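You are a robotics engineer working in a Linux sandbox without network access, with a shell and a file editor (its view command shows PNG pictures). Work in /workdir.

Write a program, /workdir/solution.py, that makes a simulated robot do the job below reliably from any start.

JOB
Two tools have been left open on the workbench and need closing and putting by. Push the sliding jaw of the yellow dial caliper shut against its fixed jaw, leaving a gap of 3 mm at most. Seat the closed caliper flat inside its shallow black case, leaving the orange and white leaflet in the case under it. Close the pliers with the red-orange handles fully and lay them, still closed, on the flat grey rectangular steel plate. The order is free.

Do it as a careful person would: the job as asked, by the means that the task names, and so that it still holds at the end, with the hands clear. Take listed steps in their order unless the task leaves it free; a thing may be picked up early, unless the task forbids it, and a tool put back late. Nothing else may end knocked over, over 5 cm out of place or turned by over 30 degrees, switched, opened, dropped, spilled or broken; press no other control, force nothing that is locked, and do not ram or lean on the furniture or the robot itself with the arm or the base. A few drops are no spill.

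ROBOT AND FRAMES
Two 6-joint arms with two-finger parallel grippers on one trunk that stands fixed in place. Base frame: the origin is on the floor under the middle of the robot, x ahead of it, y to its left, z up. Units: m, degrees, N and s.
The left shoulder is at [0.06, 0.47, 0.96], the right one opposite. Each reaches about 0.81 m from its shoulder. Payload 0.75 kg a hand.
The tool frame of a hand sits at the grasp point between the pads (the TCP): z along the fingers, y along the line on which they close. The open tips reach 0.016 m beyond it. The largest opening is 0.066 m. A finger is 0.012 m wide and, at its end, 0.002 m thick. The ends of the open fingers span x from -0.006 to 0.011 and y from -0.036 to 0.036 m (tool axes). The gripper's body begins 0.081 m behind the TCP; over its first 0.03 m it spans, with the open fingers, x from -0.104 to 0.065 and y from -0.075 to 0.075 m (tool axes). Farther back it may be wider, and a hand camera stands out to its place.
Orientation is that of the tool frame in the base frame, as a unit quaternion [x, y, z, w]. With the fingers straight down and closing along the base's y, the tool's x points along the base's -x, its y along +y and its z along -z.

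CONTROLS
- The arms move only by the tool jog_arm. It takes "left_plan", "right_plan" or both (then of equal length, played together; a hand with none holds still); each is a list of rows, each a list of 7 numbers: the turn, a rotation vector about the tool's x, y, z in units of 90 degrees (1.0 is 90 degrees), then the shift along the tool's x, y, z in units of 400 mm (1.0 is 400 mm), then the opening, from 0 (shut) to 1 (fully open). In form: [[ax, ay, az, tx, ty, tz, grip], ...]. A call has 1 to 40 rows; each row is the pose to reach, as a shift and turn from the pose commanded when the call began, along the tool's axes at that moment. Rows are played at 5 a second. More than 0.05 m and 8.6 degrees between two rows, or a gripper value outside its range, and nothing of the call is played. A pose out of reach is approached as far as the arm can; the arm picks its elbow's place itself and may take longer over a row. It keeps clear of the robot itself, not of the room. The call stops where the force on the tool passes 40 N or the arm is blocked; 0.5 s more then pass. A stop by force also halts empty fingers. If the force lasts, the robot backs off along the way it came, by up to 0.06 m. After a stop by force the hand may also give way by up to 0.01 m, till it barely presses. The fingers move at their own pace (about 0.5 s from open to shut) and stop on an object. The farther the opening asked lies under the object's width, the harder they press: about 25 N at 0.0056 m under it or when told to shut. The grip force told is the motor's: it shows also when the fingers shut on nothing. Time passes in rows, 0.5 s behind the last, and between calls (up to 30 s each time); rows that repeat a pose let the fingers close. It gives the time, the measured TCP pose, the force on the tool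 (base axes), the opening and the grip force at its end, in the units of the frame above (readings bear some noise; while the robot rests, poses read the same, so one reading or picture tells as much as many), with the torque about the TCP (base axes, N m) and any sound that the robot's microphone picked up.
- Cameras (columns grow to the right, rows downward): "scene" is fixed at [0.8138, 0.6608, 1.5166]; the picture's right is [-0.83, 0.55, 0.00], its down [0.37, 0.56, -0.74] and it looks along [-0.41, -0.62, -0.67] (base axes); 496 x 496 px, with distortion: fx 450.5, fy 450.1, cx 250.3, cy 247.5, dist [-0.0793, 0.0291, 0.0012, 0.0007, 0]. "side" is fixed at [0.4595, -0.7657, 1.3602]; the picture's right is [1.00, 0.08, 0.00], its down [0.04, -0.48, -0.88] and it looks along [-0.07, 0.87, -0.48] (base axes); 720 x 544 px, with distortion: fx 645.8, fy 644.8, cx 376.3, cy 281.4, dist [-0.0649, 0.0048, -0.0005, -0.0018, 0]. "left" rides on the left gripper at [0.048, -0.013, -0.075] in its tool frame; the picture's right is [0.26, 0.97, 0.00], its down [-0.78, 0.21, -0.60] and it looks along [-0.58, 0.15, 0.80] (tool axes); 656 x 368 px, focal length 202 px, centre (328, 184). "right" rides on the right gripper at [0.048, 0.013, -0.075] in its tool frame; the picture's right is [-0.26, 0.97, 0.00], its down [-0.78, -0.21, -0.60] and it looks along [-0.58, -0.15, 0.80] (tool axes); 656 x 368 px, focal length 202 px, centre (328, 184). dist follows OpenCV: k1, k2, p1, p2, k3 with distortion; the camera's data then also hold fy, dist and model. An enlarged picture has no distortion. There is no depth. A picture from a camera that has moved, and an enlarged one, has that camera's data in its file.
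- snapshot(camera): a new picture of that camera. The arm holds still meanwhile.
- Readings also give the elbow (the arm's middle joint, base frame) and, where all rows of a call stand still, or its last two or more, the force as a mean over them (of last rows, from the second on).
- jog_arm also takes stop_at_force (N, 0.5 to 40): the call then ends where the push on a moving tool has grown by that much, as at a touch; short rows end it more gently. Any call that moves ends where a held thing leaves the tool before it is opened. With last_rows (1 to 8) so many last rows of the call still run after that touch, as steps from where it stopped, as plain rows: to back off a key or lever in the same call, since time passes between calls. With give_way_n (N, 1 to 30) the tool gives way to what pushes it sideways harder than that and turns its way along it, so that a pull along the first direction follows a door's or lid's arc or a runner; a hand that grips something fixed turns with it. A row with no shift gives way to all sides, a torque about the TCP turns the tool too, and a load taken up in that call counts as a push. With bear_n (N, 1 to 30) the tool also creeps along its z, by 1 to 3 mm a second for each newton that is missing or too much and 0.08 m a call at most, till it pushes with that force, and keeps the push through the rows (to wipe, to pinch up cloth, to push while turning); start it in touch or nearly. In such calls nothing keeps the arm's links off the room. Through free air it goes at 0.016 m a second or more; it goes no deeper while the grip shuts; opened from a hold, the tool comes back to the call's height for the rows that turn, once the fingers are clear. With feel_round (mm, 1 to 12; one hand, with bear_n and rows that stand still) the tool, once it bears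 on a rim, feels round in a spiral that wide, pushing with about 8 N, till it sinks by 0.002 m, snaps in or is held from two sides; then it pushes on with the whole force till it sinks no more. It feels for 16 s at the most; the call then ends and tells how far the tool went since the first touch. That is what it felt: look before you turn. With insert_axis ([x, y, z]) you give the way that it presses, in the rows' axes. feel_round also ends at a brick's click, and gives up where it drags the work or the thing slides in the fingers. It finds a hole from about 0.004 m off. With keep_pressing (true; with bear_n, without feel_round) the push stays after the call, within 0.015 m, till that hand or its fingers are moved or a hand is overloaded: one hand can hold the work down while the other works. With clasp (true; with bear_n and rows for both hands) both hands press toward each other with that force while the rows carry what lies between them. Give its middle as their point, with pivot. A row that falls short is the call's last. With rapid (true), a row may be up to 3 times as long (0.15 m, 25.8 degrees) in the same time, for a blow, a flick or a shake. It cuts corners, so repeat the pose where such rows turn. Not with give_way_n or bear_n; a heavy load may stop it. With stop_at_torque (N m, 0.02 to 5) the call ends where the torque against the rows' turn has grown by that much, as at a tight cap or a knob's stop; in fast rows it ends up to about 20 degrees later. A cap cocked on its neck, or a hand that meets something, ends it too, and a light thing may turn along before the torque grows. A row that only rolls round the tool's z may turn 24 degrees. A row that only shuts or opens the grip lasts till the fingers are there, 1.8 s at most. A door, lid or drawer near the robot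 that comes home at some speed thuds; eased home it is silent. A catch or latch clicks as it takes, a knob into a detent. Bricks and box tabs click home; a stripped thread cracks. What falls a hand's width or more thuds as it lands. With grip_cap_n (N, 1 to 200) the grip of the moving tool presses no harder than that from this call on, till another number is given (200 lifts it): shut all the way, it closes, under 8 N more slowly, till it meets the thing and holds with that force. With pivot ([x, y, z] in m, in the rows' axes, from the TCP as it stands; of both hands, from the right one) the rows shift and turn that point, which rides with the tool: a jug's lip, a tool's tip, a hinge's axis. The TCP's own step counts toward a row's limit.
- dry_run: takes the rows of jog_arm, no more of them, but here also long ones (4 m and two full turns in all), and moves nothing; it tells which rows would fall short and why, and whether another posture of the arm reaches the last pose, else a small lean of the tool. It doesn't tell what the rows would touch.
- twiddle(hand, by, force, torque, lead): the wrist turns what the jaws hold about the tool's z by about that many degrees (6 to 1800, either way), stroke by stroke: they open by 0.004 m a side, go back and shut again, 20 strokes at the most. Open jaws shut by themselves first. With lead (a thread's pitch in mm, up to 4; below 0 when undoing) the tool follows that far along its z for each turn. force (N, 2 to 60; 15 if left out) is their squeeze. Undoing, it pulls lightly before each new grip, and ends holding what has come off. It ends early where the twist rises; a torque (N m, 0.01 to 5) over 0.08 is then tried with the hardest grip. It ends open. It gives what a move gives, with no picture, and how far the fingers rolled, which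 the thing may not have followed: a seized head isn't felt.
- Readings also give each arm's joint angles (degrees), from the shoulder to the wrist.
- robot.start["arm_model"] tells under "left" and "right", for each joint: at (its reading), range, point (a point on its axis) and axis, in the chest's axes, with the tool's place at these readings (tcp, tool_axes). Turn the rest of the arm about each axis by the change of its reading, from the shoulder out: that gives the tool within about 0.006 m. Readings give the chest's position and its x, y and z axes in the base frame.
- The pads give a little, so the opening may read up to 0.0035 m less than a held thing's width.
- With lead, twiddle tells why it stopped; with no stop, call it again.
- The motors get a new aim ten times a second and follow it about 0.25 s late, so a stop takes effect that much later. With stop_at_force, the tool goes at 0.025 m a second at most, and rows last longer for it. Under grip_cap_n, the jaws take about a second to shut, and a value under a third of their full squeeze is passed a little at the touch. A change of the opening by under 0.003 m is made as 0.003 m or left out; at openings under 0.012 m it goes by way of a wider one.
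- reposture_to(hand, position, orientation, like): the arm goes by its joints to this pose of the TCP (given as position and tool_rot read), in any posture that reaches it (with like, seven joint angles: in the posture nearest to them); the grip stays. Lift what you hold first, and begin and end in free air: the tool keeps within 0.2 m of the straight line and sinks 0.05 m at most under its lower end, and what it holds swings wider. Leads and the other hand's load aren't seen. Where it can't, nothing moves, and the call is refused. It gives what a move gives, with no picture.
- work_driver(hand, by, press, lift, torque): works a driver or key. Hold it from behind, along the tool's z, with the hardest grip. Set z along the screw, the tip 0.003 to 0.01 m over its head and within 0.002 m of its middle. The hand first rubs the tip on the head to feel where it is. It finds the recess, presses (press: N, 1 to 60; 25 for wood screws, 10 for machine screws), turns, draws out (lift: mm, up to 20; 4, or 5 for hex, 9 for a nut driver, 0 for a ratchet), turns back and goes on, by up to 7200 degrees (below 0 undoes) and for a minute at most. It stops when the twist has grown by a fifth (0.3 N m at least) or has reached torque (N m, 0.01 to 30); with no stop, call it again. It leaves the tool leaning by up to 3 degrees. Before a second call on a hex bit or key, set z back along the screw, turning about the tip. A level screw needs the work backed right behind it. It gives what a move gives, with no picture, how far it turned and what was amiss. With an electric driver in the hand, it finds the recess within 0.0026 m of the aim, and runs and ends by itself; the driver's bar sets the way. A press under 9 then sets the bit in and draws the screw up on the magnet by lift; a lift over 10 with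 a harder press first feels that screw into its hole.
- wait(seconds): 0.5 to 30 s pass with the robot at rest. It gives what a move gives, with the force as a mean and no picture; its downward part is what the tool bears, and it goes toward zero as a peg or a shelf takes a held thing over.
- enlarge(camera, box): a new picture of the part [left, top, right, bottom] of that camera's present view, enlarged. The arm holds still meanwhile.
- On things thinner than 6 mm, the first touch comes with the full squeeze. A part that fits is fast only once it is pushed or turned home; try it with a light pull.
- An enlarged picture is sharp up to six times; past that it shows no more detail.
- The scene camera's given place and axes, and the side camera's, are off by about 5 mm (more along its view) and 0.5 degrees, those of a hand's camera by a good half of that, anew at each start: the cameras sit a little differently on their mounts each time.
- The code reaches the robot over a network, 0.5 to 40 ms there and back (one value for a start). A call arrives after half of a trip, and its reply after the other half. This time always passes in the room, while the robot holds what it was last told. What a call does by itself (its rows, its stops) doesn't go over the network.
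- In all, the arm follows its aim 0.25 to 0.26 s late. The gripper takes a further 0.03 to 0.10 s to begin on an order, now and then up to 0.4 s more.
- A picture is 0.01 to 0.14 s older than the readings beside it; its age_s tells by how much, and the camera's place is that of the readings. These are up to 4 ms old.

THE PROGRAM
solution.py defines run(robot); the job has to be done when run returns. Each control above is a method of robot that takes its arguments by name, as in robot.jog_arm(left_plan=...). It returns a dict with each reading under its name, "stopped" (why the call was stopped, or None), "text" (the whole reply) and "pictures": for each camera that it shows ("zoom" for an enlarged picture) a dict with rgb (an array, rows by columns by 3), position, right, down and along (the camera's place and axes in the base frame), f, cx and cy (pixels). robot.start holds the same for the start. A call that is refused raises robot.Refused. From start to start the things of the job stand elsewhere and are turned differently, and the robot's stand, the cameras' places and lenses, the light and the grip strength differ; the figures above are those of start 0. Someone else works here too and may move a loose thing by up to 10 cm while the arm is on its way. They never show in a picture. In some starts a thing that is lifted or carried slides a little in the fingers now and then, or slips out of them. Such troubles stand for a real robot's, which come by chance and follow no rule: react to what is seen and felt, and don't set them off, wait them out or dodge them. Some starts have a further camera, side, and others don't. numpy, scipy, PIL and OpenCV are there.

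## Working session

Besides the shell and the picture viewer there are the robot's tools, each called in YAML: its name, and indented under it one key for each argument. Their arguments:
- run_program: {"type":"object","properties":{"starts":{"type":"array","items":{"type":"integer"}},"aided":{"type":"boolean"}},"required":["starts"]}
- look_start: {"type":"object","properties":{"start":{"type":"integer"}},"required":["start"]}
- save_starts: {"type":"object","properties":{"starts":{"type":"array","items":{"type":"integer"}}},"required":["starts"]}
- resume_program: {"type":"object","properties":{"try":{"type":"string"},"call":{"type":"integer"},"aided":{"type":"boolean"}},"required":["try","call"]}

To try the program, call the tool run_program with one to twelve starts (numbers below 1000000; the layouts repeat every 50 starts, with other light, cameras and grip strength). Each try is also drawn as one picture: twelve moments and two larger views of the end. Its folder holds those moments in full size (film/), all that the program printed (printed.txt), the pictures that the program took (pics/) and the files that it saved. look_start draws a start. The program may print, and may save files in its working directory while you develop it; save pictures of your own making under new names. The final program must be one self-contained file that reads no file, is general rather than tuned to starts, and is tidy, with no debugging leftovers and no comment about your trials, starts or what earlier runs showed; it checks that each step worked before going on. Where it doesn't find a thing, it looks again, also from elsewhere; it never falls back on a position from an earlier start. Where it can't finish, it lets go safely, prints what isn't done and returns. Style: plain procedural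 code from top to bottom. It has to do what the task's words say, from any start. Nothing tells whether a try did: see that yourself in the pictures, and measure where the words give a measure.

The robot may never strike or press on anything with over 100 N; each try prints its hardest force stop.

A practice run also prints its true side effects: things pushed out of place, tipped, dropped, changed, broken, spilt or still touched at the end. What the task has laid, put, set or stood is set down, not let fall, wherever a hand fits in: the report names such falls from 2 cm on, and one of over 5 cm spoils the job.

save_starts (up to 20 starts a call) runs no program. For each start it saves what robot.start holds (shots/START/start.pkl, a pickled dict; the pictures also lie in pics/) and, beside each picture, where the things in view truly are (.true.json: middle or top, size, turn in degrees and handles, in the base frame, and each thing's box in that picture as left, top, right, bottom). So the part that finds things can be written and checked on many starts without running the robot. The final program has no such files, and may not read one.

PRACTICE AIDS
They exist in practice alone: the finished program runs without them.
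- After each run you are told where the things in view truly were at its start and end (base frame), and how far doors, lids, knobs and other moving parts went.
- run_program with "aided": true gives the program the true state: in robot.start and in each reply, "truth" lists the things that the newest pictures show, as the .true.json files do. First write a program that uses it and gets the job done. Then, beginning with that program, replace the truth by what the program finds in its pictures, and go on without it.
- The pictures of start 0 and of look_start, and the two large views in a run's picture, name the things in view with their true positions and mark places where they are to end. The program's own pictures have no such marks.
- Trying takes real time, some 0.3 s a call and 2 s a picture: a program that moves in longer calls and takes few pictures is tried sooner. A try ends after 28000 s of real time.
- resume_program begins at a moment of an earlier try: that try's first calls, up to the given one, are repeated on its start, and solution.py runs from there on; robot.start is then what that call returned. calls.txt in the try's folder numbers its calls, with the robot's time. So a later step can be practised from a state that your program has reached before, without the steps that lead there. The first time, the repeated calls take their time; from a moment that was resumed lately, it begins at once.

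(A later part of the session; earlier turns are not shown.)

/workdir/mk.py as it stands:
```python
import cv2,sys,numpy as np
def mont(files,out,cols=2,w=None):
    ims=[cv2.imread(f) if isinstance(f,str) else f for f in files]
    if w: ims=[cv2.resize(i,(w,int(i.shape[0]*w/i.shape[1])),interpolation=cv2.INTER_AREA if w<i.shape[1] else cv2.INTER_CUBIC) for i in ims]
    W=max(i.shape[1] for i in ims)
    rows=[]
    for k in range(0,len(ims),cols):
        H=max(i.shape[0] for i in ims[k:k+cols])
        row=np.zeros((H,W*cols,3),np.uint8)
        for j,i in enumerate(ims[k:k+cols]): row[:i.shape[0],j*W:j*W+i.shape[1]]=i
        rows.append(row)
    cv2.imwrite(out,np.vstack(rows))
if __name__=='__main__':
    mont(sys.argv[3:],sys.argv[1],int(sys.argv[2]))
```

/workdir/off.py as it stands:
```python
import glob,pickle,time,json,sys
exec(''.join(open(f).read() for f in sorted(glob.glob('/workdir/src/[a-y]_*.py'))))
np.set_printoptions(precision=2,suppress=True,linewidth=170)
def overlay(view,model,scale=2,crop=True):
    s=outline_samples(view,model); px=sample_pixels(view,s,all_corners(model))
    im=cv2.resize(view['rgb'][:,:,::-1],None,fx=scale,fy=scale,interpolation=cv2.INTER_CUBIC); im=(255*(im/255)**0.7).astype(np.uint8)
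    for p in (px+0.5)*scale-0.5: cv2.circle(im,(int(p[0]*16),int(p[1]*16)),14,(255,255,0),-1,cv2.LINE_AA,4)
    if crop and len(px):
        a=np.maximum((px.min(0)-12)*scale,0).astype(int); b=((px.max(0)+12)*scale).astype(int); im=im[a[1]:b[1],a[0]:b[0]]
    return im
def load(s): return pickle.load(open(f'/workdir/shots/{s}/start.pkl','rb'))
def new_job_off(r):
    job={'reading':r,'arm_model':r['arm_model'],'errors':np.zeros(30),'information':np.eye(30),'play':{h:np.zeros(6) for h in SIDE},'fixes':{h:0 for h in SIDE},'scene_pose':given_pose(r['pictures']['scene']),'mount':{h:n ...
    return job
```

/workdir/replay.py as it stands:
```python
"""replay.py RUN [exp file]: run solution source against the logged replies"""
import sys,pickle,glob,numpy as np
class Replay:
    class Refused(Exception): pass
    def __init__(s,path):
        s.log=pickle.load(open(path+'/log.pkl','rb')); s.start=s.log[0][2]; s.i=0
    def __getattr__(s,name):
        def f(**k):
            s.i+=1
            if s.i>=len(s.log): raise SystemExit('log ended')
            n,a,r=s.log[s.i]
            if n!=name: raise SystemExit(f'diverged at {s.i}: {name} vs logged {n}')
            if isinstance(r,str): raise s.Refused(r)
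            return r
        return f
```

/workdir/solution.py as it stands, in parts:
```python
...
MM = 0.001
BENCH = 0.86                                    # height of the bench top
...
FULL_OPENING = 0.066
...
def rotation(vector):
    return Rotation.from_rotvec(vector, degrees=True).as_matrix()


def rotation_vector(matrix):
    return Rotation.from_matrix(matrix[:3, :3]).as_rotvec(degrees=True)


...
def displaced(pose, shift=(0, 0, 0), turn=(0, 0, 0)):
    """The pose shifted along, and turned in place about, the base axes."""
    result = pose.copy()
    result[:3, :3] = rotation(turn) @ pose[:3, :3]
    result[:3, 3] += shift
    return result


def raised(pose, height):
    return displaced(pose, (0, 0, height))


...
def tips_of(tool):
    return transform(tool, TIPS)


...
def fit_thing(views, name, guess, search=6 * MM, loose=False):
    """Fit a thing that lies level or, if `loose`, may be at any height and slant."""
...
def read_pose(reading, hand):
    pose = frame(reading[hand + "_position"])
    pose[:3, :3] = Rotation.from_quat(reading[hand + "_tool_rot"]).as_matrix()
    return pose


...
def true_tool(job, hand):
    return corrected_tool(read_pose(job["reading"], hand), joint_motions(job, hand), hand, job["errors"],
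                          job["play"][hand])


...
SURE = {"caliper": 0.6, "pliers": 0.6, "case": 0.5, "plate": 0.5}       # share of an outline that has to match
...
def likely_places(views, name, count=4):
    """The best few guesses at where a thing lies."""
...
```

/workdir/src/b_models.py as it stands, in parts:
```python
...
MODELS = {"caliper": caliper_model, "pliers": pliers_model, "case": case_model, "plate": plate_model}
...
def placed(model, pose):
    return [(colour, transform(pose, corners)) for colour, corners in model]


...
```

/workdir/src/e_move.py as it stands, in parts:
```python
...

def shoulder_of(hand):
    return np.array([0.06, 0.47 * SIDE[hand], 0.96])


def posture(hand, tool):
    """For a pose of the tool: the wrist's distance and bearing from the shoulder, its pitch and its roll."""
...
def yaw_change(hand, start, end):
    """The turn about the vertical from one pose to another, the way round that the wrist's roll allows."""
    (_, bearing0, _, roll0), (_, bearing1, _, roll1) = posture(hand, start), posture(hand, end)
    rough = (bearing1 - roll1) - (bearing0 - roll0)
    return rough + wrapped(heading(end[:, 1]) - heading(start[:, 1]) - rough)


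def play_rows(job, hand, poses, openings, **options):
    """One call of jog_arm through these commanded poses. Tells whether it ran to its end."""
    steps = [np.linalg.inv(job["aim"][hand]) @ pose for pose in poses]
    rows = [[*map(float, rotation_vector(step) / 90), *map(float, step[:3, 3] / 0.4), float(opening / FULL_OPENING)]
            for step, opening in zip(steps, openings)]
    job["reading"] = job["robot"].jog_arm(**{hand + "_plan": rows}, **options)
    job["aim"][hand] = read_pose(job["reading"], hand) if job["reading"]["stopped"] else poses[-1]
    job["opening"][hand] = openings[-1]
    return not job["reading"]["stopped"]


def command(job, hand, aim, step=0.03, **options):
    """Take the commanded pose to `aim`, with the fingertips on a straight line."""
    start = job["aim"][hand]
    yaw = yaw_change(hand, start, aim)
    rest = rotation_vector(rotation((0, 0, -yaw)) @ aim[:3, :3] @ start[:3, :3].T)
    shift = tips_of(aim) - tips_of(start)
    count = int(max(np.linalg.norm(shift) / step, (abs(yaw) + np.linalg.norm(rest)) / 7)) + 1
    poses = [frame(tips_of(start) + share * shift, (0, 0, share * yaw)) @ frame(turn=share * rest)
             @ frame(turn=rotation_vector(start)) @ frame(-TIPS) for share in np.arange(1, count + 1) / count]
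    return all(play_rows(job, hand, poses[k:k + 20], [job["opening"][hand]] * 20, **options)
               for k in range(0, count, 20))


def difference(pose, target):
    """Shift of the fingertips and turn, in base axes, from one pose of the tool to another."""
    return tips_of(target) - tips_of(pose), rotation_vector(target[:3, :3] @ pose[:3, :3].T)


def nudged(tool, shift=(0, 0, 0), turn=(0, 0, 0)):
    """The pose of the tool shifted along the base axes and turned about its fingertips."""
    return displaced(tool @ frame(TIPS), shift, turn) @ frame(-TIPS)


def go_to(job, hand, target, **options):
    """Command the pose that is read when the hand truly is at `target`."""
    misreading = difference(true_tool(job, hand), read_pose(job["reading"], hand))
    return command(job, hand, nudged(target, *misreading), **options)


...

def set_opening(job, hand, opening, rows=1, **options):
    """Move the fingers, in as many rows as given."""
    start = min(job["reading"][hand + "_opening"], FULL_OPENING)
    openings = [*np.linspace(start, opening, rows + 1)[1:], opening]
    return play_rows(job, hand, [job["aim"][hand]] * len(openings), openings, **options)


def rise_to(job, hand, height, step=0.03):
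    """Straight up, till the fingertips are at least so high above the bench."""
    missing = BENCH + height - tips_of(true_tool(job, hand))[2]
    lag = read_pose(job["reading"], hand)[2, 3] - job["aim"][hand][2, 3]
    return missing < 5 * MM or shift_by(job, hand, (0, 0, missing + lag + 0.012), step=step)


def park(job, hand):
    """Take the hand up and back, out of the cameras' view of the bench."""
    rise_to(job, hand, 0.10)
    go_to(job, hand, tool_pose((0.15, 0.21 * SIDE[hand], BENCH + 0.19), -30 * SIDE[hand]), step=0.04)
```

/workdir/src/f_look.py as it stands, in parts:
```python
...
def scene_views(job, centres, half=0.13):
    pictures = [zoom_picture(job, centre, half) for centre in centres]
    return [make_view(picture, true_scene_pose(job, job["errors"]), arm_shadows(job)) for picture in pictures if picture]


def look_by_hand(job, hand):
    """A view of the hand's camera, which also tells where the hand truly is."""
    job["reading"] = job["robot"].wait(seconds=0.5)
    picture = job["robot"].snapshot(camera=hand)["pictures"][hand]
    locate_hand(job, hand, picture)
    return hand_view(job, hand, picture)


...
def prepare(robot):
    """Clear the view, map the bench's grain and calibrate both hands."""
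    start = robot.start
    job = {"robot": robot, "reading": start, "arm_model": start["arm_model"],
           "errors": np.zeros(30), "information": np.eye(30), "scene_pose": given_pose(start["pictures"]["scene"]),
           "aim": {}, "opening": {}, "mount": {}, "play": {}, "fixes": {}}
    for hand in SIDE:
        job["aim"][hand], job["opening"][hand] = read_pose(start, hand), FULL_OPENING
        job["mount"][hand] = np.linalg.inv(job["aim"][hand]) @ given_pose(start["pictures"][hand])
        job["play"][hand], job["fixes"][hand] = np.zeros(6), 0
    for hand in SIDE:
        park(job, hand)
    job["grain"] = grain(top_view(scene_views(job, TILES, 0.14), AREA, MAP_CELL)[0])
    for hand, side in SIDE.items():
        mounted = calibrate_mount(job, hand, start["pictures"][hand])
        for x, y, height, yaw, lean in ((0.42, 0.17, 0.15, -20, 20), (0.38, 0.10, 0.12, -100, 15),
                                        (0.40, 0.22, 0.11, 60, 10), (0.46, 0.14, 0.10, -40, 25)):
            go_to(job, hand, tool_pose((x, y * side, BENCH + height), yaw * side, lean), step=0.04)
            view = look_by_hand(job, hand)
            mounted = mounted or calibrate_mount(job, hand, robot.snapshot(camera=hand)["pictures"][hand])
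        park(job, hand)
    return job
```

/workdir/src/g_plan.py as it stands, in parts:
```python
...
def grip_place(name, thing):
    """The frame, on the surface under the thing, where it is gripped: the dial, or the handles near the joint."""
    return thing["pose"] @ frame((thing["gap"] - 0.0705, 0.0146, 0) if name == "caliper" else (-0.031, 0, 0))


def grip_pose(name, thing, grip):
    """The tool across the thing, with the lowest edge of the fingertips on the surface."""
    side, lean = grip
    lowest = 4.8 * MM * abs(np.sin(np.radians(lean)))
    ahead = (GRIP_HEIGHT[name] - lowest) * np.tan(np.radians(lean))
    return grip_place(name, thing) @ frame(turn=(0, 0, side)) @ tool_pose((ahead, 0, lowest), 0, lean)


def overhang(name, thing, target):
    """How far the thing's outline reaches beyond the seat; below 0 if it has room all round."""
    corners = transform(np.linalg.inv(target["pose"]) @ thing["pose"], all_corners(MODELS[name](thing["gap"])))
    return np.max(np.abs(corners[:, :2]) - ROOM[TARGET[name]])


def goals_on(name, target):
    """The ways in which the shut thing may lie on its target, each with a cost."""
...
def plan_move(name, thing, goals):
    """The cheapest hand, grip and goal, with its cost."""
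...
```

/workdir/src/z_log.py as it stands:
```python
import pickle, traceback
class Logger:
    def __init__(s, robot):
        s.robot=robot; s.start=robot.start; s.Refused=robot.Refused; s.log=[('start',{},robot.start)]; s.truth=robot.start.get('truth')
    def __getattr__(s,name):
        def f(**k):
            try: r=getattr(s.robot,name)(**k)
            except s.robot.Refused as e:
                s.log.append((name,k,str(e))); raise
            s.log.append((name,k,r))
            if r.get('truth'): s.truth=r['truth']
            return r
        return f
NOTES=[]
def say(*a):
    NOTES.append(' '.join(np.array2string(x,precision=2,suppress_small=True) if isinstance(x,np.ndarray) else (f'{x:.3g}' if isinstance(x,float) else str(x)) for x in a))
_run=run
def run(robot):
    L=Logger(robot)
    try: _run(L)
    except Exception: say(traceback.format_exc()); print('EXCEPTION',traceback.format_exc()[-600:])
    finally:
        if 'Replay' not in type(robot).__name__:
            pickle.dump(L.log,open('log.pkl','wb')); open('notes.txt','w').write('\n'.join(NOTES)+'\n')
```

```bash
cd /workdir && python - <<'EOF'
s=open('src/e_move.py').read()
a=s.index('def command('); b=s.index('def difference(')
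s=s[:a]+'''def poses_between(hand, start, end, step, turn_step):
    """Poses of the tool after `start` and up to `end`, with the fingertips on a straight line."""
    yaw = yaw_change(hand, start, end)
    rest = rotation_vector(rotation((0, 0, -yaw)) @ end[:3, :3] @ start[:3, :3].T)
    shift = tips_of(end) - tips_of(start)
    count = int(max(np.linalg.norm(shift) / step, (abs(yaw) + np.linalg.norm(rest)) / turn_step)) + 1
    return [nudged(nudged(start, turn=share * rest), share * shift, (0, 0, share * yaw))
            for share in np.arange(1, count + 1) / count]


def command(job, hand, aim, step=0.03):
    """Take the commanded pose to `aim`. Tells whether nothing stopped the arm."""
    poses = poses_between(hand, job["aim"][hand], aim, step, 7)
    return all(play_rows(job, hand, poses[k:k + 20], [job["opening"][hand]] * 20) for k in range(0, len(poses), 20))


'''+s[b:]
a=s.index('def go_to('); b=s.index('def set_opening(')
s=s[:a]+'''def within_reach(hand, tool):
    """The pose, drawn back toward the shoulder as far as the arm needs it."""
    while posture(hand, tool)[0] > LONGEST_SPAN:
        tool = displaced(tool, rotation((0, 0, posture(hand, tool)[1])) @ (-2 * MM, 0, 0))
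    return tool


def go_to(job, hand, target, step=0.03):
    """Command the pose that is read when the hand truly is at `target`."""
    misreading = difference(true_tool(job, hand), read_pose(job["reading"], hand))
    return command(job, hand, within_reach(hand, nudged(target, *misreading)), step)


def shift_by(job, hand, shift, step=0.03):
    return command(job, hand, displaced(job["aim"][hand], shift), step)


def steer_to(job, hand, target, step=0.008):
    """Move the commanded pose by what the hand lacks to `target`, so that the joints' friction stays allowed for."""
    return command(job, hand, nudged(job["aim"][hand], *difference(true_tool(job, hand), target)), step)


def settle_at(job, hand, target, within=1.2 * MM, tries=6):
    """Come down to `target` and work against the joints' friction till the hand is there."""
    for _ in range(tries):
        shift, turn = difference(true_tool(job, hand), target)
        if np.abs(shift).max() < within and np.abs(turn).max() < within / MM:
            break
        if not steer_to(job, hand, raised(target, -0.25 * min(shift[2] + 2 * MM, 0))):
            return False
    return True


def height_of(job, hand):
    return tips_of(true_tool(job, hand))[2] - BENCH


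def lower_till_touch(job, hand, expected):
    """Sink in short steps till the hand no longer follows. Returns how far above the pose `expected` that is."""
    resting = 0
    for _ in range(20):
        before = height_of(job, hand)
        above = before + BENCH - tips_of(expected)[2]
        if resting >= (2 if above < 6 * MM else 5) or above < -10 * MM:
            break
        if not shift_by(job, hand, (0, 0, -max(2.2 * MM, min(above / 2, 4 * MM)))):
            break
        resting = resting + 1 if before - height_of(job, hand) < 0.7 * MM else 0
    return height_of(job, hand) + BENCH - tips_of(expected)[2]


'''+s[b:]
a=s.index('def rise_to('); b=s.index('def park(')
s=s[:a]+'''def rise_to(job, hand, height, step=0.02):
    """Up, till the fingertips are about so high above the bench."""
    for _ in range(3):
        missing = height - height_of(job, hand)
        if missing > 4 * MM:
            lag = job["aim"][hand][2, 3] - read_pose(job["reading"], hand)[2, 3]
            command(job, hand, within_reach(hand, raised(job["aim"][hand], missing + max(0.012 - lag, 0))), step)


'''+s[b:]
s=s.replace("def play_rows(job, hand, poses, openings, **options):","def play_rows(job, hand, poses, openings):").replace('''jog_arm(**{hand + "_plan": rows}, **options)''','''jog_arm(**{hand + "_plan": rows})''')
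s=s.replace("rows=1, **options):","rows=1):").replace("len(openings), openings, **options)","len(openings), openings)")
s=s.replace('''def shoulder_of(hand):''','''LONGEST_SPAN = 0.601                            # from shoulder to wrist, with the elbow still a little bent


def shoulder_of(hand):''')
open('src/e_move.py','w').write(s)

s=open('src/f_look.py').read()
a=s.index('TILES =')
s=s[:a]+'''def is_sure(name, thing):
    return thing["share"] > SURE[name] and thing["length"] > 0.15


def find(job, name):
    """Look for a thing where it was last seen, then all over the bench. None if it isn't found."""
    if name in job["seen"]:
        last = job["seen"].pop(name)
        thing = fit_thing(scene_views(job, [last["pose"][:3, 3]]), name, last)
        say('refind', name, show(thing))
        if is_sure(name, thing):
            job["seen"][name] = thing
            return thing
    views = scene_views(job, [(0.5, -0.2), (0.5, 0.25)], 0.27)
    for guess in likely_places(views, name):
        thing = fit_thing(scene_views(job, [guess["pose"][:3, 3]]), name, guess, 12 * MM)
        say('find', name, guess['score'], show(thing))
        if is_sure(name, thing):
            job["seen"][name] = thing
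            return thing
    return None


'''+s[a:]
s=s.replace('''"aim": {}, "opening": {}''','''"seen": {}, "laid": set(), "aim": {}, "opening": {}''')
open('src/f_look.py','w').write(s)
EOF
cat > src/h_work.py <<'EOF'
# ---------------------------------------------------------------- handling the two tools

OPEN_FOR = {"caliper": 0.054, "pliers": FULL_OPENING}
HELD_WIDTH = {"caliper": (0.028, 0.043), "pliers": (0.024, 0.050)}
SHUT = {"caliper": 1.5 * MM, "pliers": 1.5}     # the widest gap that counts as shut


def holds(job, hand, name):
    low, high = HELD_WIDTH[name]
    return low < job["reading"][hand + "_opening"] < high


def look_closely(job, hand, name, guess, views=None):
    """The thing as the hand's camera sees it, or None if it isn't at the guess."""
    thing = fit_thing(views or [look_by_hand(job, hand)], name, guess, 8 * MM, loose=name in TARGET)
    say('close', name, show(thing)); tt(job, name)
    return thing if is_sure(name, thing) else None


def take(job, hand, name, thing, grip):
    """Come down on the thing, feel for the surface under it and grip it. Returns it as last seen, or None."""
    job["opening"][hand] = OPEN_FOR[name]
    for height in (0.08, 0.03):
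        go_to(job, hand, raised(grip_pose(name, thing, grip), height)); st(job, hand, 'hover')
        thing = look_closely(job, hand, name, thing)
        if thing is None:
            return None
    down = grip_pose(name, thing, grip)
    settle_at(job, hand, raised(down, 0.016)); st(job, hand, 'settled', raised(down, 0.016))
    surface = lower_till_touch(job, hand, down); st(job, hand, 'touched', down)
    if abs(surface) > 6 * MM:
        return None
    if name == "caliper":
        rise_to(job, hand, height_of(job, hand) + 0.016); st(job, hand, 'risen')
        settle_at(job, hand, raised(down, surface + 4 * MM), 1 * MM); st(job, hand, 'settled', raised(down, surface + 4 * MM))
    set_opening(job, hand, 0.0, 5); st(job, hand, 'gripped')
    return thing if holds(job, hand, name) else None


def slide_shut(job, hand, caliper):
    """Press the caliper down by its dial, so that its beam stays put, and push the dial toward the fixed jaw."""
    shift_by(job, hand, (0, 0, -9 * MM), 4 * MM); st(job, hand, 'pressed')
    for _ in range(3):
        if not shift_by(job, hand, -caliper["pose"][:3, 0] * (caliper["gap"] + 5 * MM), 5 * MM):
            return None
        st(job, hand, 'slid')
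        left_over = np.dot(tips_of(true_tool(job, hand)) - grip_place("caliper", dict(caliper, gap=0))[:3, 3],
                           caliper["pose"][:3, 0])
        caliper = look_closely(job, hand, "caliper", dict(caliper, gap=max(left_over, 0)))
        if caliper is None or caliper["gap"] < 0.8 * MM:
            break
    return caliper


def carry_to(job, hand, name, target):
    """Carry a thing in short legs, so that its height is kept. Tells whether it is still held."""
    for pose in poses_between(hand, true_tool(job, hand), target, 0.07, 40):
        if holds(job, hand, name):
            steer_to(job, hand, within_reach(hand, pose), 0.02); st(job, hand, 'carry', pose)
    return holds(job, hand, name)


def set_down(job, hand, name, hold, goal):
    """Lower the held thing to the goal by touch and let go."""
    settle_at(job, hand, raised(goal @ hold, 0.011)); st(job, hand, 'settled', raised(goal @ hold, 0.011))
    lower_till_touch(job, hand, goal @ hold); st(job, hand, 'touched', goal @ hold)
    look_closely(job, hand, name, {"pose": true_tool(job, hand) @ np.linalg.inv(hold), "gap": 0.0})
    let_go(job, hand, name)


def let_go(job, hand, name):
    set_opening(job, hand, 0.047 if name == "caliper" else 0.056, 4); st(job, hand, 'opened')
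    rise_to(job, hand, height_of(job, hand) + 0.02, 5 * MM); st(job, hand, 'risen')


def put_by(job, name, thing, target):
    plan = plan_move(name, thing, goals_on(name, target))
    hand, goal = plan["hand"], plan["goal"]
    say('plan', plan['cost'], hand, plan['grip'], show({'pose': goal, 'gap': 0}))
    thing = take(job, hand, name, thing, plan["grip"])
    if thing and name == "caliper":
        thing = slide_shut(job, hand, thing)
    elif thing:
        thing = look_closely(job, hand, name, dict(thing, gap=0.0))
    if thing and thing["gap"] < SHUT[name]:
        hold = np.linalg.inv(thing["pose"]) @ true_tool(job, hand)
        height = 0.035 if name == "caliper" and abs(yaw_change(hand, true_tool(job, hand), goal @ hold)) < 50 else 0.062
        rise_to(job, hand, height, 0.01); st(job, hand, 'lifted')
        if carry_to(job, hand, name, raised(goal @ hold, height + BENCH - tips_of(goal @ hold)[2])):
            for above in (0.025, None):
                views = [look_by_hand(job, hand)]
                thing = look_closely(job, hand, name, {"pose": true_tool(job, hand) @ np.linalg.inv(hold), "gap": 0.0}, views)
                seen = look_closely(job, hand, TARGET[name], target, views)
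                if thing:
                    hold = np.linalg.inv(thing["pose"]) @ true_tool(job, hand)
                if seen:
                    goal, target = seen["pose"] @ np.linalg.inv(target["pose"]) @ goal, seen
                if above:
                    settle_at(job, hand, within_reach(hand, raised(goal @ hold, above)), 2.5 * MM); st(job, hand, 'above', raised(goal @ hold, above))
            set_down(job, hand, name, hold, goal)
            job["seen"][name] = {"pose": goal, "gap": 0.0}
            look_closely(job, hand, name, job["seen"][name])
    let_go(job, hand, name)
    park(job, hand)


def run(robot):
    job = prepare(robot)
    for name in TARGET:
        for _ in range(2):
            thing, target = find(job, name), find(job, TARGET[name])
            if not (thing and target):
                break
            say('state', name, overhang(name, thing, target) * 1000, thing['gap'])
            if overhang(name, thing, target) < 0.03:
                break
            put_by(job, name, thing, target)
EOF
cat > src/z_dbg.py <<'EOF'
TRUE={'caliper':'dial caliper','case':'caliper case','plate':'steel plate','pliers':'pliers'}
def tr(job,name):
    return [t for t in job['robot'].truth if t['name']==name and 'centre' in t][0]
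def f1(a): return '['+' '.join(f'{x:.1f}' for x in a)+']'
def st(job,hand,tag,target=None):
    r=job['reading']; t=true_tool(job,hand)
    e='' if target is None else 'err '+f1(difference(target,t)[0]*1000)+f1(difference(target,t)[1])
    say(f"{len(job['robot'].log)-1:3d} {tag:8s}",f1((tips_of(t)-(0,0,BENCH))*1000),e,'lag',f1((job['aim'][hand]-read_pose(r,hand))[:3,3]*1000),'F',np.round(r[hand+'_wrist_force']).astype(int),f"open {r[hand+'_opening']*1000:.1f}",'q',np.round(r[hand+'_joint angles'][3:]).astype(int),r['stopped'] or '')
def tt(job,name):
    try:
        c=tr(job,TRUE[name]); g={'caliper':'caliper slide','pliers':'pliers handle'}.get(name)
        say('        truth',c['centre'] if name!='pliers' else tr(job,g)['pivot'],c['yaw'],c['tilt'],tr(job,g)['now'] if g else '')
    except Exception: pass
def show(c):
    e=Rotation.from_matrix(c['pose'][:3,:3]).as_euler('ZYX',degrees=True)
    return f1((c['pose'][:3,3]-(0,0,BENCH))*1000)+f1(e)+f" gap {c['gap']*(1000 if abs(c['gap'])<0.14 else 1):.1f} share {c.get('share',0):.2f} len {c.get('length',0):.2f}"
EOF
cat > build.sh <<'EOF'
#!/bin/sh
cd /workdir; cat src/[a-y]_*.py src/z_dbg.py src/z_log.py > solution.py; python -c "import ast;ast.parse(open('solution.py').read())"
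EOF
chmod +x build.sh; ./build.sh
```

```text
(no output)
```

run_program:
  starts: [1]
  aided: true

```text
start 1: the program ran to its end; ended at 191 s after 181 calls; force stops 0; side effects: none; picture: runs/009_start1/film.png
truly, at the start (base frame, m): caliper slide middle [0.402, -0.123, 0.866], slid to 0.06 (shut 0.0, open 0.135); dial caliper middle [0.391, -0.136, 0.863], turned -84.0 degrees; caliper case top [0.544, -0.169, 0.864], turned -90.0 degrees; pliers handle middle [0.493, 0.128, 0.866], turned to 30.0 degrees (shut 0.0, open 32.0); pliers middle [0.456, 0.131, 0.866], turned -91.0 degrees; steel plate middle [0.736, 0.292, 0.863], turned 179.0 degrees; instruction leaflet middle [0.552, -0.136, 0.864], its own corners [[0.59, -0.2, 0.864], [0.59, -0.073, 0.864], [0.514, -0.073, 0.864], [0.514, -0.2, 0.865]], 100% lying open; caliper case middle [0.544, -0.169, 0.865], turned -90.0 degrees; big nut middle [0.4, 0.43, 0.864], turned -50.0 degrees; wire brush middle [0.606, 0.22, 0.88], turned -88.0 degrees; big nut middle [0.51, 0.435, 0.864], turned -90.0 degrees; long bolt middle [0.442, 0.481, 0.865], turned 20.0 degrees; big nut middle [0.492, 0.455, 0.864], turned -70.0 degrees; hammer middle [0.648, -0.14, 0.876], turned -93.0 degrees
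truly, at the end (base frame, m): caliper slide middle [0.533, -0.226, 0.871], slid to 0.0 (shut 0.0, open 0.135); dial caliper middle [0.551, -0.156, 0.87], turned 86.0 degrees; caliper case top [0.544, -0.171, 0.864], turned -90.0 degrees; pliers handle middle [0.743, 0.306, 0.872], turned to 0.0 degrees (shut 0.0, open 32.0); pliers middle [0.748, 0.29, 0.872], turned -16.0 degrees; steel plate middle [0.736, 0.292, 0.863], turned 179.0 degrees; big nut middle [0.4, 0.43, 0.864], turned -50.0 degrees; long bolt middle [0.442, 0.481, 0.865], turned 20.0 degrees; caliper case middle [0.544, -0.171, 0.865], turned -90.0 degrees
truly, parts that move: caliper slide slides from 0 (shut) to 135 (open) mm: 60 at the start, -0 to 60 on the way, 0 at the end; pliers handle turns from 0 (shut) to 32 (open) degrees: 30 at the start, -0 to 30 on the way, 0 at the end; dial needle turns from 0 (shut) to 360 (open) degrees: 2160 at the start, -0 to 2160.6 on the way, 1.4 at the end; bracket bolt turns from 0 (shut) to 200 (open) degrees: 0 at the start, 0 to 0 on the way, 0 at the end; left workbench drawer slides from 0 (shut) to 544 (open) mm: 0 at the start, 0 to 0 on the way, 0 at the end; started screw turns from 0 (shut) to 1656 (open) degrees: 0 at the start, 0 to 0 on the way, 0 at the end; started nail slides from 0 (shut) to 24 (open) mm: 0 at the start, 0 to 0 on the way, 0 at the end; right workbench drawer slides from 0 (shut) to 544 (open) mm: 0 at the start, 0 to 0 on the way, 0 at the end
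```

```bash
cd /workdir && cat runs/009_start1/notes.txt
```

```text
find caliper 0.939 [393.1 -140.6 -0.0][-84.1 0.0 0.0] gap 60.3 share 1.00 len 0.59
find case 0.671 [547.6 -172.6 -0.0][89.7 -0.0 -0.0] gap 0.0 share 0.91 len 0.55
state caliper 156 0.0603
plan 0.215 right (180, 5) [550.6 -172.6 4.5][89.7 -0.0 -0.0] gap 0.0 share 0.00 len 0.00
 45 hover    [400.2 -131.9 83.4]  lag [3.7 0.9 -4.1] F [-13 -11  -4] open 53.8 q [ 76   6  77 -53] 
close caliper [392.9 -139.1 2.4][-84.3 -1.8 -0.4] gap 62.2 share 0.99 len 0.57
        truth [0.391, -0.136, 0.863] -84 0 0.06
 48 hover    [407.5 -128.6 42.9]  lag [-1.1 0.2 -10.4] F [2 1 6] open 53.8 q [ 78   6  71 -53] 
close caliper [392.5 -136.4 4.0][-84.5 -3.5 -0.9] gap 65.6 share 0.98 len 0.47
        truth [0.391, -0.136, 0.863] -84 0 0.06
 52 settled  [406.2 -129.2 19.0] err [-0.3 0.5 -0.9][-0.2 0.3 0.1] lag [0.4 0.2 -4.0] F [-13 -13  -1] open 53.8 q [ 78   4  71 -51] 
 60 touched  [407.7 -127.3 2.5] err [1.2 2.4 -1.4][0.0 -0.4 -0.1] lag [-1.0 -1.5 -12.3] F [ 1  1 13] open 53.0 q [ 79   4  68 -51] 
 62 risen    [402.9 -131.4 19.2]  lag [3.4 1.9 16.4] F [-1  0 -9] open 53.8 q [ 77   4  74 -51] 
 68 settled  [408.1 -128.9 10.7] err [1.6 0.8 4.1][0.5 -0.3 -0.1] lag [0.5 -0.8 -1.8] F [6 6 4] open 53.8 q [ 79   4  69 -51] 
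 69 gripped  [408.2 -129.0 10.5]  lag [0.4 -0.7 -1.6] F [3 3 4] open 36.7 q [ 79   4  69 -51] 
 70 pressed  [410.1 -127.5 10.3]  lag [-1.4 -2.0 -10.4] F [ 5  4 13] open 36.7 q [ 80   4  68 -51] 
 71 slid     [406.7 -59.9 10.3]  lag [-4.4 0.7 -14.9] F [-13 -17   6] open 36.7 q [ 63   3  74 -45] 
close caliper [398.7 -129.1 5.4][-84.8 -3.0 0.1] gap 1.1 share 1.00 len 0.24
        truth [0.397, -0.126, 0.863] -84 0 -0
 74 slid     [407.5 -53.3 9.3]  lag [-5.9 1.3 -15.1] F [-13 -18   7] open 36.7 q [ 61   3  75 -45] 
close caliper [399.5 -123.8 5.3][-84.8 -3.0 -0.0] gap 1.2 share 0.99 len 0.24
        truth [0.397, -0.121, 0.863] -84 0 -0
 77 slid     [406.9 -47.3 9.1]  lag [-5.8 1.4 -15.2] F [-13 -19   6] open 36.7 q [ 59   3  76 -44] 
close caliper [398.8 -117.6 5.0][-85.1 -2.8 0.3] gap 1.2 share 0.99 len 0.24
        truth [0.397, -0.114, 0.863] -84 0 -0
 80 lifted   [401.6 -49.2 59.7]  lag [-0.6 2.3 14.5] F [-5 -6 -8] open 36.7 q [ 49   3  89 -43] 
 81 carry    [425.0 -83.6 58.3] err [-3.4 4.1 -1.9][-0.5 -0.9 0.9] lag [2.4 -1.8 16.6] F [20 21  3] open 36.7 q [ 58   2  83 -11] 
 82 carry    [455.7 -126.4 62.0] err [0.5 -0.3 1.4][-0.6 -1.6 0.0] lag [1.6 -1.4 15.5] F [18 16  0] open 36.7 q [64  0 79 22] 
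 83 carry    [482.9 -162.3 60.6] err [0.8 2.4 -0.5][-0.6 -1.8 0.3] lag [0.9 -3.6 16.2] F [17 14 -1] open 36.7 q [64 -2 79 55] 
 84 carry    [507.7 -205.2 72.8] err [-1.3 -2.0 11.3][-0.1 -1.8 -0.5] lag [2.3 -1.6 5.0] F [-14  -8  -6] open 36.7 q [62 -3 83 88] 
 85 carry    [535.9 -241.7 68.5] err [0.1 0.0 6.5][0.1 -1.5 0.1] lag [2.1 -2.0 -1.6] F [-22 -11  -6] open 36.7 q [ 55  -3  89 119] 
close caliper [551.0 -169.1 59.6][90.3 2.3 2.0] gap -0.5 share 0.98 len 0.23
        truth [0.548, -0.168, 0.92] 90 4 -0
close case [550.4 -162.7 -0.0][85.4 -0.0 -0.0] gap 0.0 share 0.72 len 0.24
        truth [0.544, -0.169, 0.865] -90 0 
 90 above    [531.8 -232.7 35.9] err [-0.3 1.0 0.4][0.2 -0.1 -0.1] lag [0.6 1.6 16.9] F [23 11  0] open 36.7 q [ 64  -2  78 125] 
close caliper [552.8 -161.8 32.7][84.8 -1.2 -3.9] gap 0.0 share 0.97 len 0.23
        truth [0.549, -0.16, 0.891] 85 4 -0
close case [549.7 -157.6 -0.0][85.4 -0.0 -0.0] gap 0.0 share 0.77 len 0.23
        truth [0.544, -0.169, 0.865] -90 0 
 96 settled  [533.1 -227.8 20.6] err [1.0 1.0 -0.3][0.1 0.0 -0.0] lag [0.9 -4.8 -2.9] F [7 5 5] open 36.7 q [ 58   0  83 124] 
101 touched  [534.1 -228.2 13.3] err [2.0 0.5 3.4][0.4 -0.5 -0.0] lag [-0.0 -4.2 -10.6] F [15  8 16] open 36.7 q [ 60   0  81 124] 
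close caliper [554.2 -159.1 11.2][85.3 -2.4 1.0] gap 1.9 share 0.97 len 0.23
        truth [0.551, -0.156, 0.87] 86 1 0
104 opened   [532.3 -230.7 6.6]  lag [1.4 -2.2 -3.6] F [-12  -6   0] open 47.6 q [ 60   0  81 124] 
105 risen    [532.1 -231.2 29.4]  lag [1.3 -1.9 9.2] F [-11  -5  -6] open 47.6 q [ 56   0  86 124] 
close caliper [553.8 -162.3 11.6][85.3 -4.2 0.9] gap 3.5 share 0.96 len 0.26
        truth [0.551, -0.156, 0.87] 86 1 0
108 opened   [532.5 -230.9 29.7]  lag [1.0 -2.0 8.5] F [ 2  1 -2] open 47.6 q [ 56   0  87 124] 
110 risen    [531.0 -231.7 48.8]  lag [2.3 -1.3 17.3] F [ 4  3 -6] open 47.6 q [ 52   0  91 124] 
refind caliper [552.5 -160.4 4.5][86.4 -0.0 -0.0] gap 0.3 share 0.87 len 0.51
refind case [546.6 -174.2 -0.0][89.6 -0.0 -0.0] gap 0.0 share 0.71 len 0.55
state caliper 8.65 0.000267
find pliers 0.896 [463.2 86.0 0.0][-106.6 -0.0 -0.0] gap 29.8 share 0.97 len 0.50
find plate 0.695 [741.0 287.6 0.0][-1.1 -0.0 -0.0] gap 0.0 share 0.83 len 0.54
state pliers 215 29.8
plan 3.23 left (0, 39) [779.4 276.5 6.0][-16.1 -0.0 -0.0] gap 0.0 share 0.00 len 0.00
121 hover    [470.8 116.2 84.3]  lag [2.0 -2.2 -2.1] F [-20   8  -3] open 65.9 q [ 71  38  75 -87] 
close pliers [464.3 86.4 1.3][-106.9 -0.3 -0.6] gap 29.6 share 0.92 len 0.23
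        truth [0.461, 0.091, 0.866] -91 0 30
124 hover    [471.6 114.3 40.6]  lag [0.8 -0.5 -7.2] F [ 5 -2  5] open 65.9 q [ 73  42  72 -94] 
close pliers [464.7 90.0 4.4][-107.4 -2.9 -1.4] gap 31.3 share 0.96 len 0.33
        truth [0.461, 0.091, 0.866] -91 0 30
131 settled  [472.2 117.0 20.9] err [-1.1 0.0 -1.1][0.1 0.4 0.1] lag [0.2 -0.6 -3.4] F [-9  4  2] open 65.9 q [ 74  46  72 -98] 
139 touched  [474.3 116.0 5.0] err [1.0 -1.0 -1.0][-0.1 -0.1 -0.1] lag [-1.9 0.5 -11.2] F [ 4  1 10] open 65.1 q [  75   46   70 -100] 
140 gripped  [475.9 115.3 4.6]  lag [-3.4 1.1 -10.7] F [ 9 -1  9] open 35.9 q [  75   47   70 -100] 
close pliers [464.1 75.5 3.4][-106.6 -1.5 -4.9] gap 120.3 share 0.90 len 0.29
        truth [0.46, 0.08, 0.866] -106 0 -0
144 lifted   [471.9 117.9 61.4]  lag [0.6 -1.6 23.8] F [ -2   0 -11] open 35.5 q [ 69  44  78 -91] 
145 carry    [526.3 151.0 66.5] err [0.9 -1.0 5.0][0.2 -0.7 -0.7] lag [0.3 -0.0 19.8] F [23 -8 -3] open 35.5 q [ 72  44  68 -84] 
146 carry    [577.8 185.9 62.8] err [-1.0 -0.2 1.1][-0.3 -0.1 0.0] lag [1.6 0.5 20.0] F [23 -7 -3] open 35.5 q [ 75  43  56 -73] 
147 carry    [629.3 219.6 74.5] err [-3.0 -0.5 12.8][-0.4 -1.1 -0.2] lag [4.9 0.4 9.6] F [-15   4  -5] open 35.5 q [ 73  36  46 -56] 
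148 carry    [686.3 251.0 69.8] err [0.5 -3.2 8.0][-0.5 -1.1 -0.6] lag [4.6 1.7 4.0] F [-23   6  -3] open 35.5 q [ 64  20  40 -31] 
149 carry    [741.8 286.0 61.9] err [2.5 -2.3 -0.1][-0.9 -0.3 -0.1] lag [2.3 1.3 5.4] F [-32   9  -5] open 35.5 q [45 -1 47 -2] 
close pliers [782.9 275.7 56.5][-15.8 1.5 1.6] gap -0.2 share 0.96 len 0.30
        truth [0.777, 0.281, 0.923] -16 5 -0
close plate [755.5 287.4 0.0][-0.5 -0.0 -0.0] gap 0.0 share 0.69 len 0.33
        truth [0.736, 0.292, 0.863] 179 0 
155 above    [753.9 289.8 33.5] err [0.6 2.1 -0.9][0.1 -0.2 0.0] lag [-0.4 -0.8 1.0] F [-4  3  1] open 35.5 q [44  0 42 -2] 
close pliers [794.5 278.0 30.6][-15.8 -0.6 1.0] gap -0.2 share 0.96 len 0.30
        truth [0.788, 0.284, 0.896] -16 3 -0
close plate [752.8 287.5 0.0][-0.5 -0.0 -0.0] gap 0.0 share 0.49 len 0.25
        truth [0.736, 0.292, 0.863] 179 0 
163 settled  [752.8 288.7 15.5] err [-0.3 0.9 -4.8][0.1 0.4 0.1] lag [1.0 1.4 20.6] F [20 -5 -3] open 35.5 q [44  1 42 -2] 
168 touched  [752.8 290.0 11.1] err [-0.3 2.1 1.8][0.4 -0.2 -0.0] lag [1.1 0.1 13.2] F [24 -6  2] open 35.5 q [46  1 40 -2] 
close pliers [794.0 279.2 6.8][-15.4 0.8 0.7] gap -0.2 share 0.97 len 0.31
        truth [0.787, 0.285, 0.873] -16 3 -0
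171 opened   [752.7 290.8 11.0]  lag [1.2 -0.4 13.6] F [-21   6  -3] open 55.8 q [46  1 40 -2] 
173 risen    [750.8 291.1 29.8]  lag [2.9 -0.4 33.4] F [-4  2 -8] open 55.8 q [42  1 45 -1] 
close pliers [790.9 278.8 8.6][-15.9 -0.1 -0.3] gap -0.8 share 1.00 len 0.36
        truth [0.787, 0.285, 0.872] -16 0 0
176 opened   [751.0 291.3 32.7]  lag [2.5 -0.6 30.7] F [ 0  0 -6] open 55.8 q [42  1 45 -1] 
177 risen    [752.1 291.2 49.4]  lag [1.4 -0.3 34.0] F [-2  0 -9] open 55.8 q [39  1 49 -1] 
refind pliers [795.0 278.4 6.0][-15.9 -0.0 -0.0] gap 0.4 share 0.88 len 0.50
refind plate [742.7 286.7 0.0][-1.2 0.0 -0.0] gap 0.0 share 0.84 len 0.54
state pliers 8.45 0.427
```

```bash
cd /workdir && cat > rp.py <<'EOF'
import sys,pickle,numpy as np,glob
from replay import Replay
from mk import mont
def replay(run,src=None):
    """returns namespace and list of fits (call index,name,views,guess,result,truth)"""
    ns={}; exec(open(src or run+'/solution.py').read(),ns); fits=[]; R=Replay(run); f0=ns['fit_thing']
    def ft(views,name,guess,*a,**k):
        r=f0(views,name,guess,*a,**k); tru=R.log[R.i][2].get('truth')
        fits.append(dict(i=R.i,name=name,views=[dict(v,maps={}) for v in views],guess=guess,result=r,truth=tru)); return r
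    ns['fit_thing']=ft
    try: ns['run'](R)
    except SystemExit as e: print(e)
    pickle.dump(fits,open(run+'/fits.pkl','wb'))
    return ns,fits
if __name__=='__main__':
    for r in sys.argv[1:]:
        ns,f=replay(r); print(r,[(x['i'],x['name']) for x in f])
EOF
ls runs/009_start1 | head; [ -f runs/009_start1/solution.py ] || cp solution.py runs/009_start1/; time python rp.py runs/009_start1
```

```text
calls.txt
film
film.png
log.pkl
notes.txt
pics
printed.txt
solution.py
runs/009_start1 [(41, 'caliper'), (44, 'case'), (47, 'caliper'), (50, 'caliper'), (73, 'caliper'), (76, 'caliper'), (79, 'caliper'), (87, 'caliper'), (87, 'case'), (92, 'caliper'), (92, 'case'), (103, 'caliper'), (107, 'caliper'), (113, 'caliper'), (114, 'case'), (117, 'pliers'), (120, 'plate'), (123, 'pliers'), (126, 'pliers'), (142, 'pliers'), (151, 'pliers'), (151, 'plate'), (157, 'pliers'), (157, 'plate'), (170, 'pliers'), (175, 'pliers'), (180, 'pliers'), (181, 'plate')]
real	0m17.564s
user	0m17.663s
sys	0m0.715s
```

```bash
cd /workdir && cat > ov.py <<'EOF'
from off import *
from mk import mont
def fits(run): return pickle.load(open(glob.glob(f'runs/{run}*')[0]+'/fits.pkl','rb'))
def ovl(f,thing=None,k=0,scale=2,crop=True):
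    t=thing or f['result']; return overlay(f['views'][k],placed(MODELS[f['name']](t['gap']),t['pose']),scale,crop)
EOF
python - <<'EOF'
from ov import *
F=fits('009')
g=lambda i,n:[f for f in F if f['i']==i and f['name']==n][0]
case=g(44,'case')['result']; plate=g(120,'plate')['result']
mont([ovl(g(87,'case'),case,scale=1,crop=False),ovl(g(92,'case'),case,scale=1,crop=False),ovl(g(151,'plate'),plate,scale=1,crop=False),ovl(g(157,'plate'),plate,scale=1,crop=False),ovl(g(44,'case')),ovl(g(120,'plate'))],'v/a.png',2,656)
EOF
```

```text
(no output)
```

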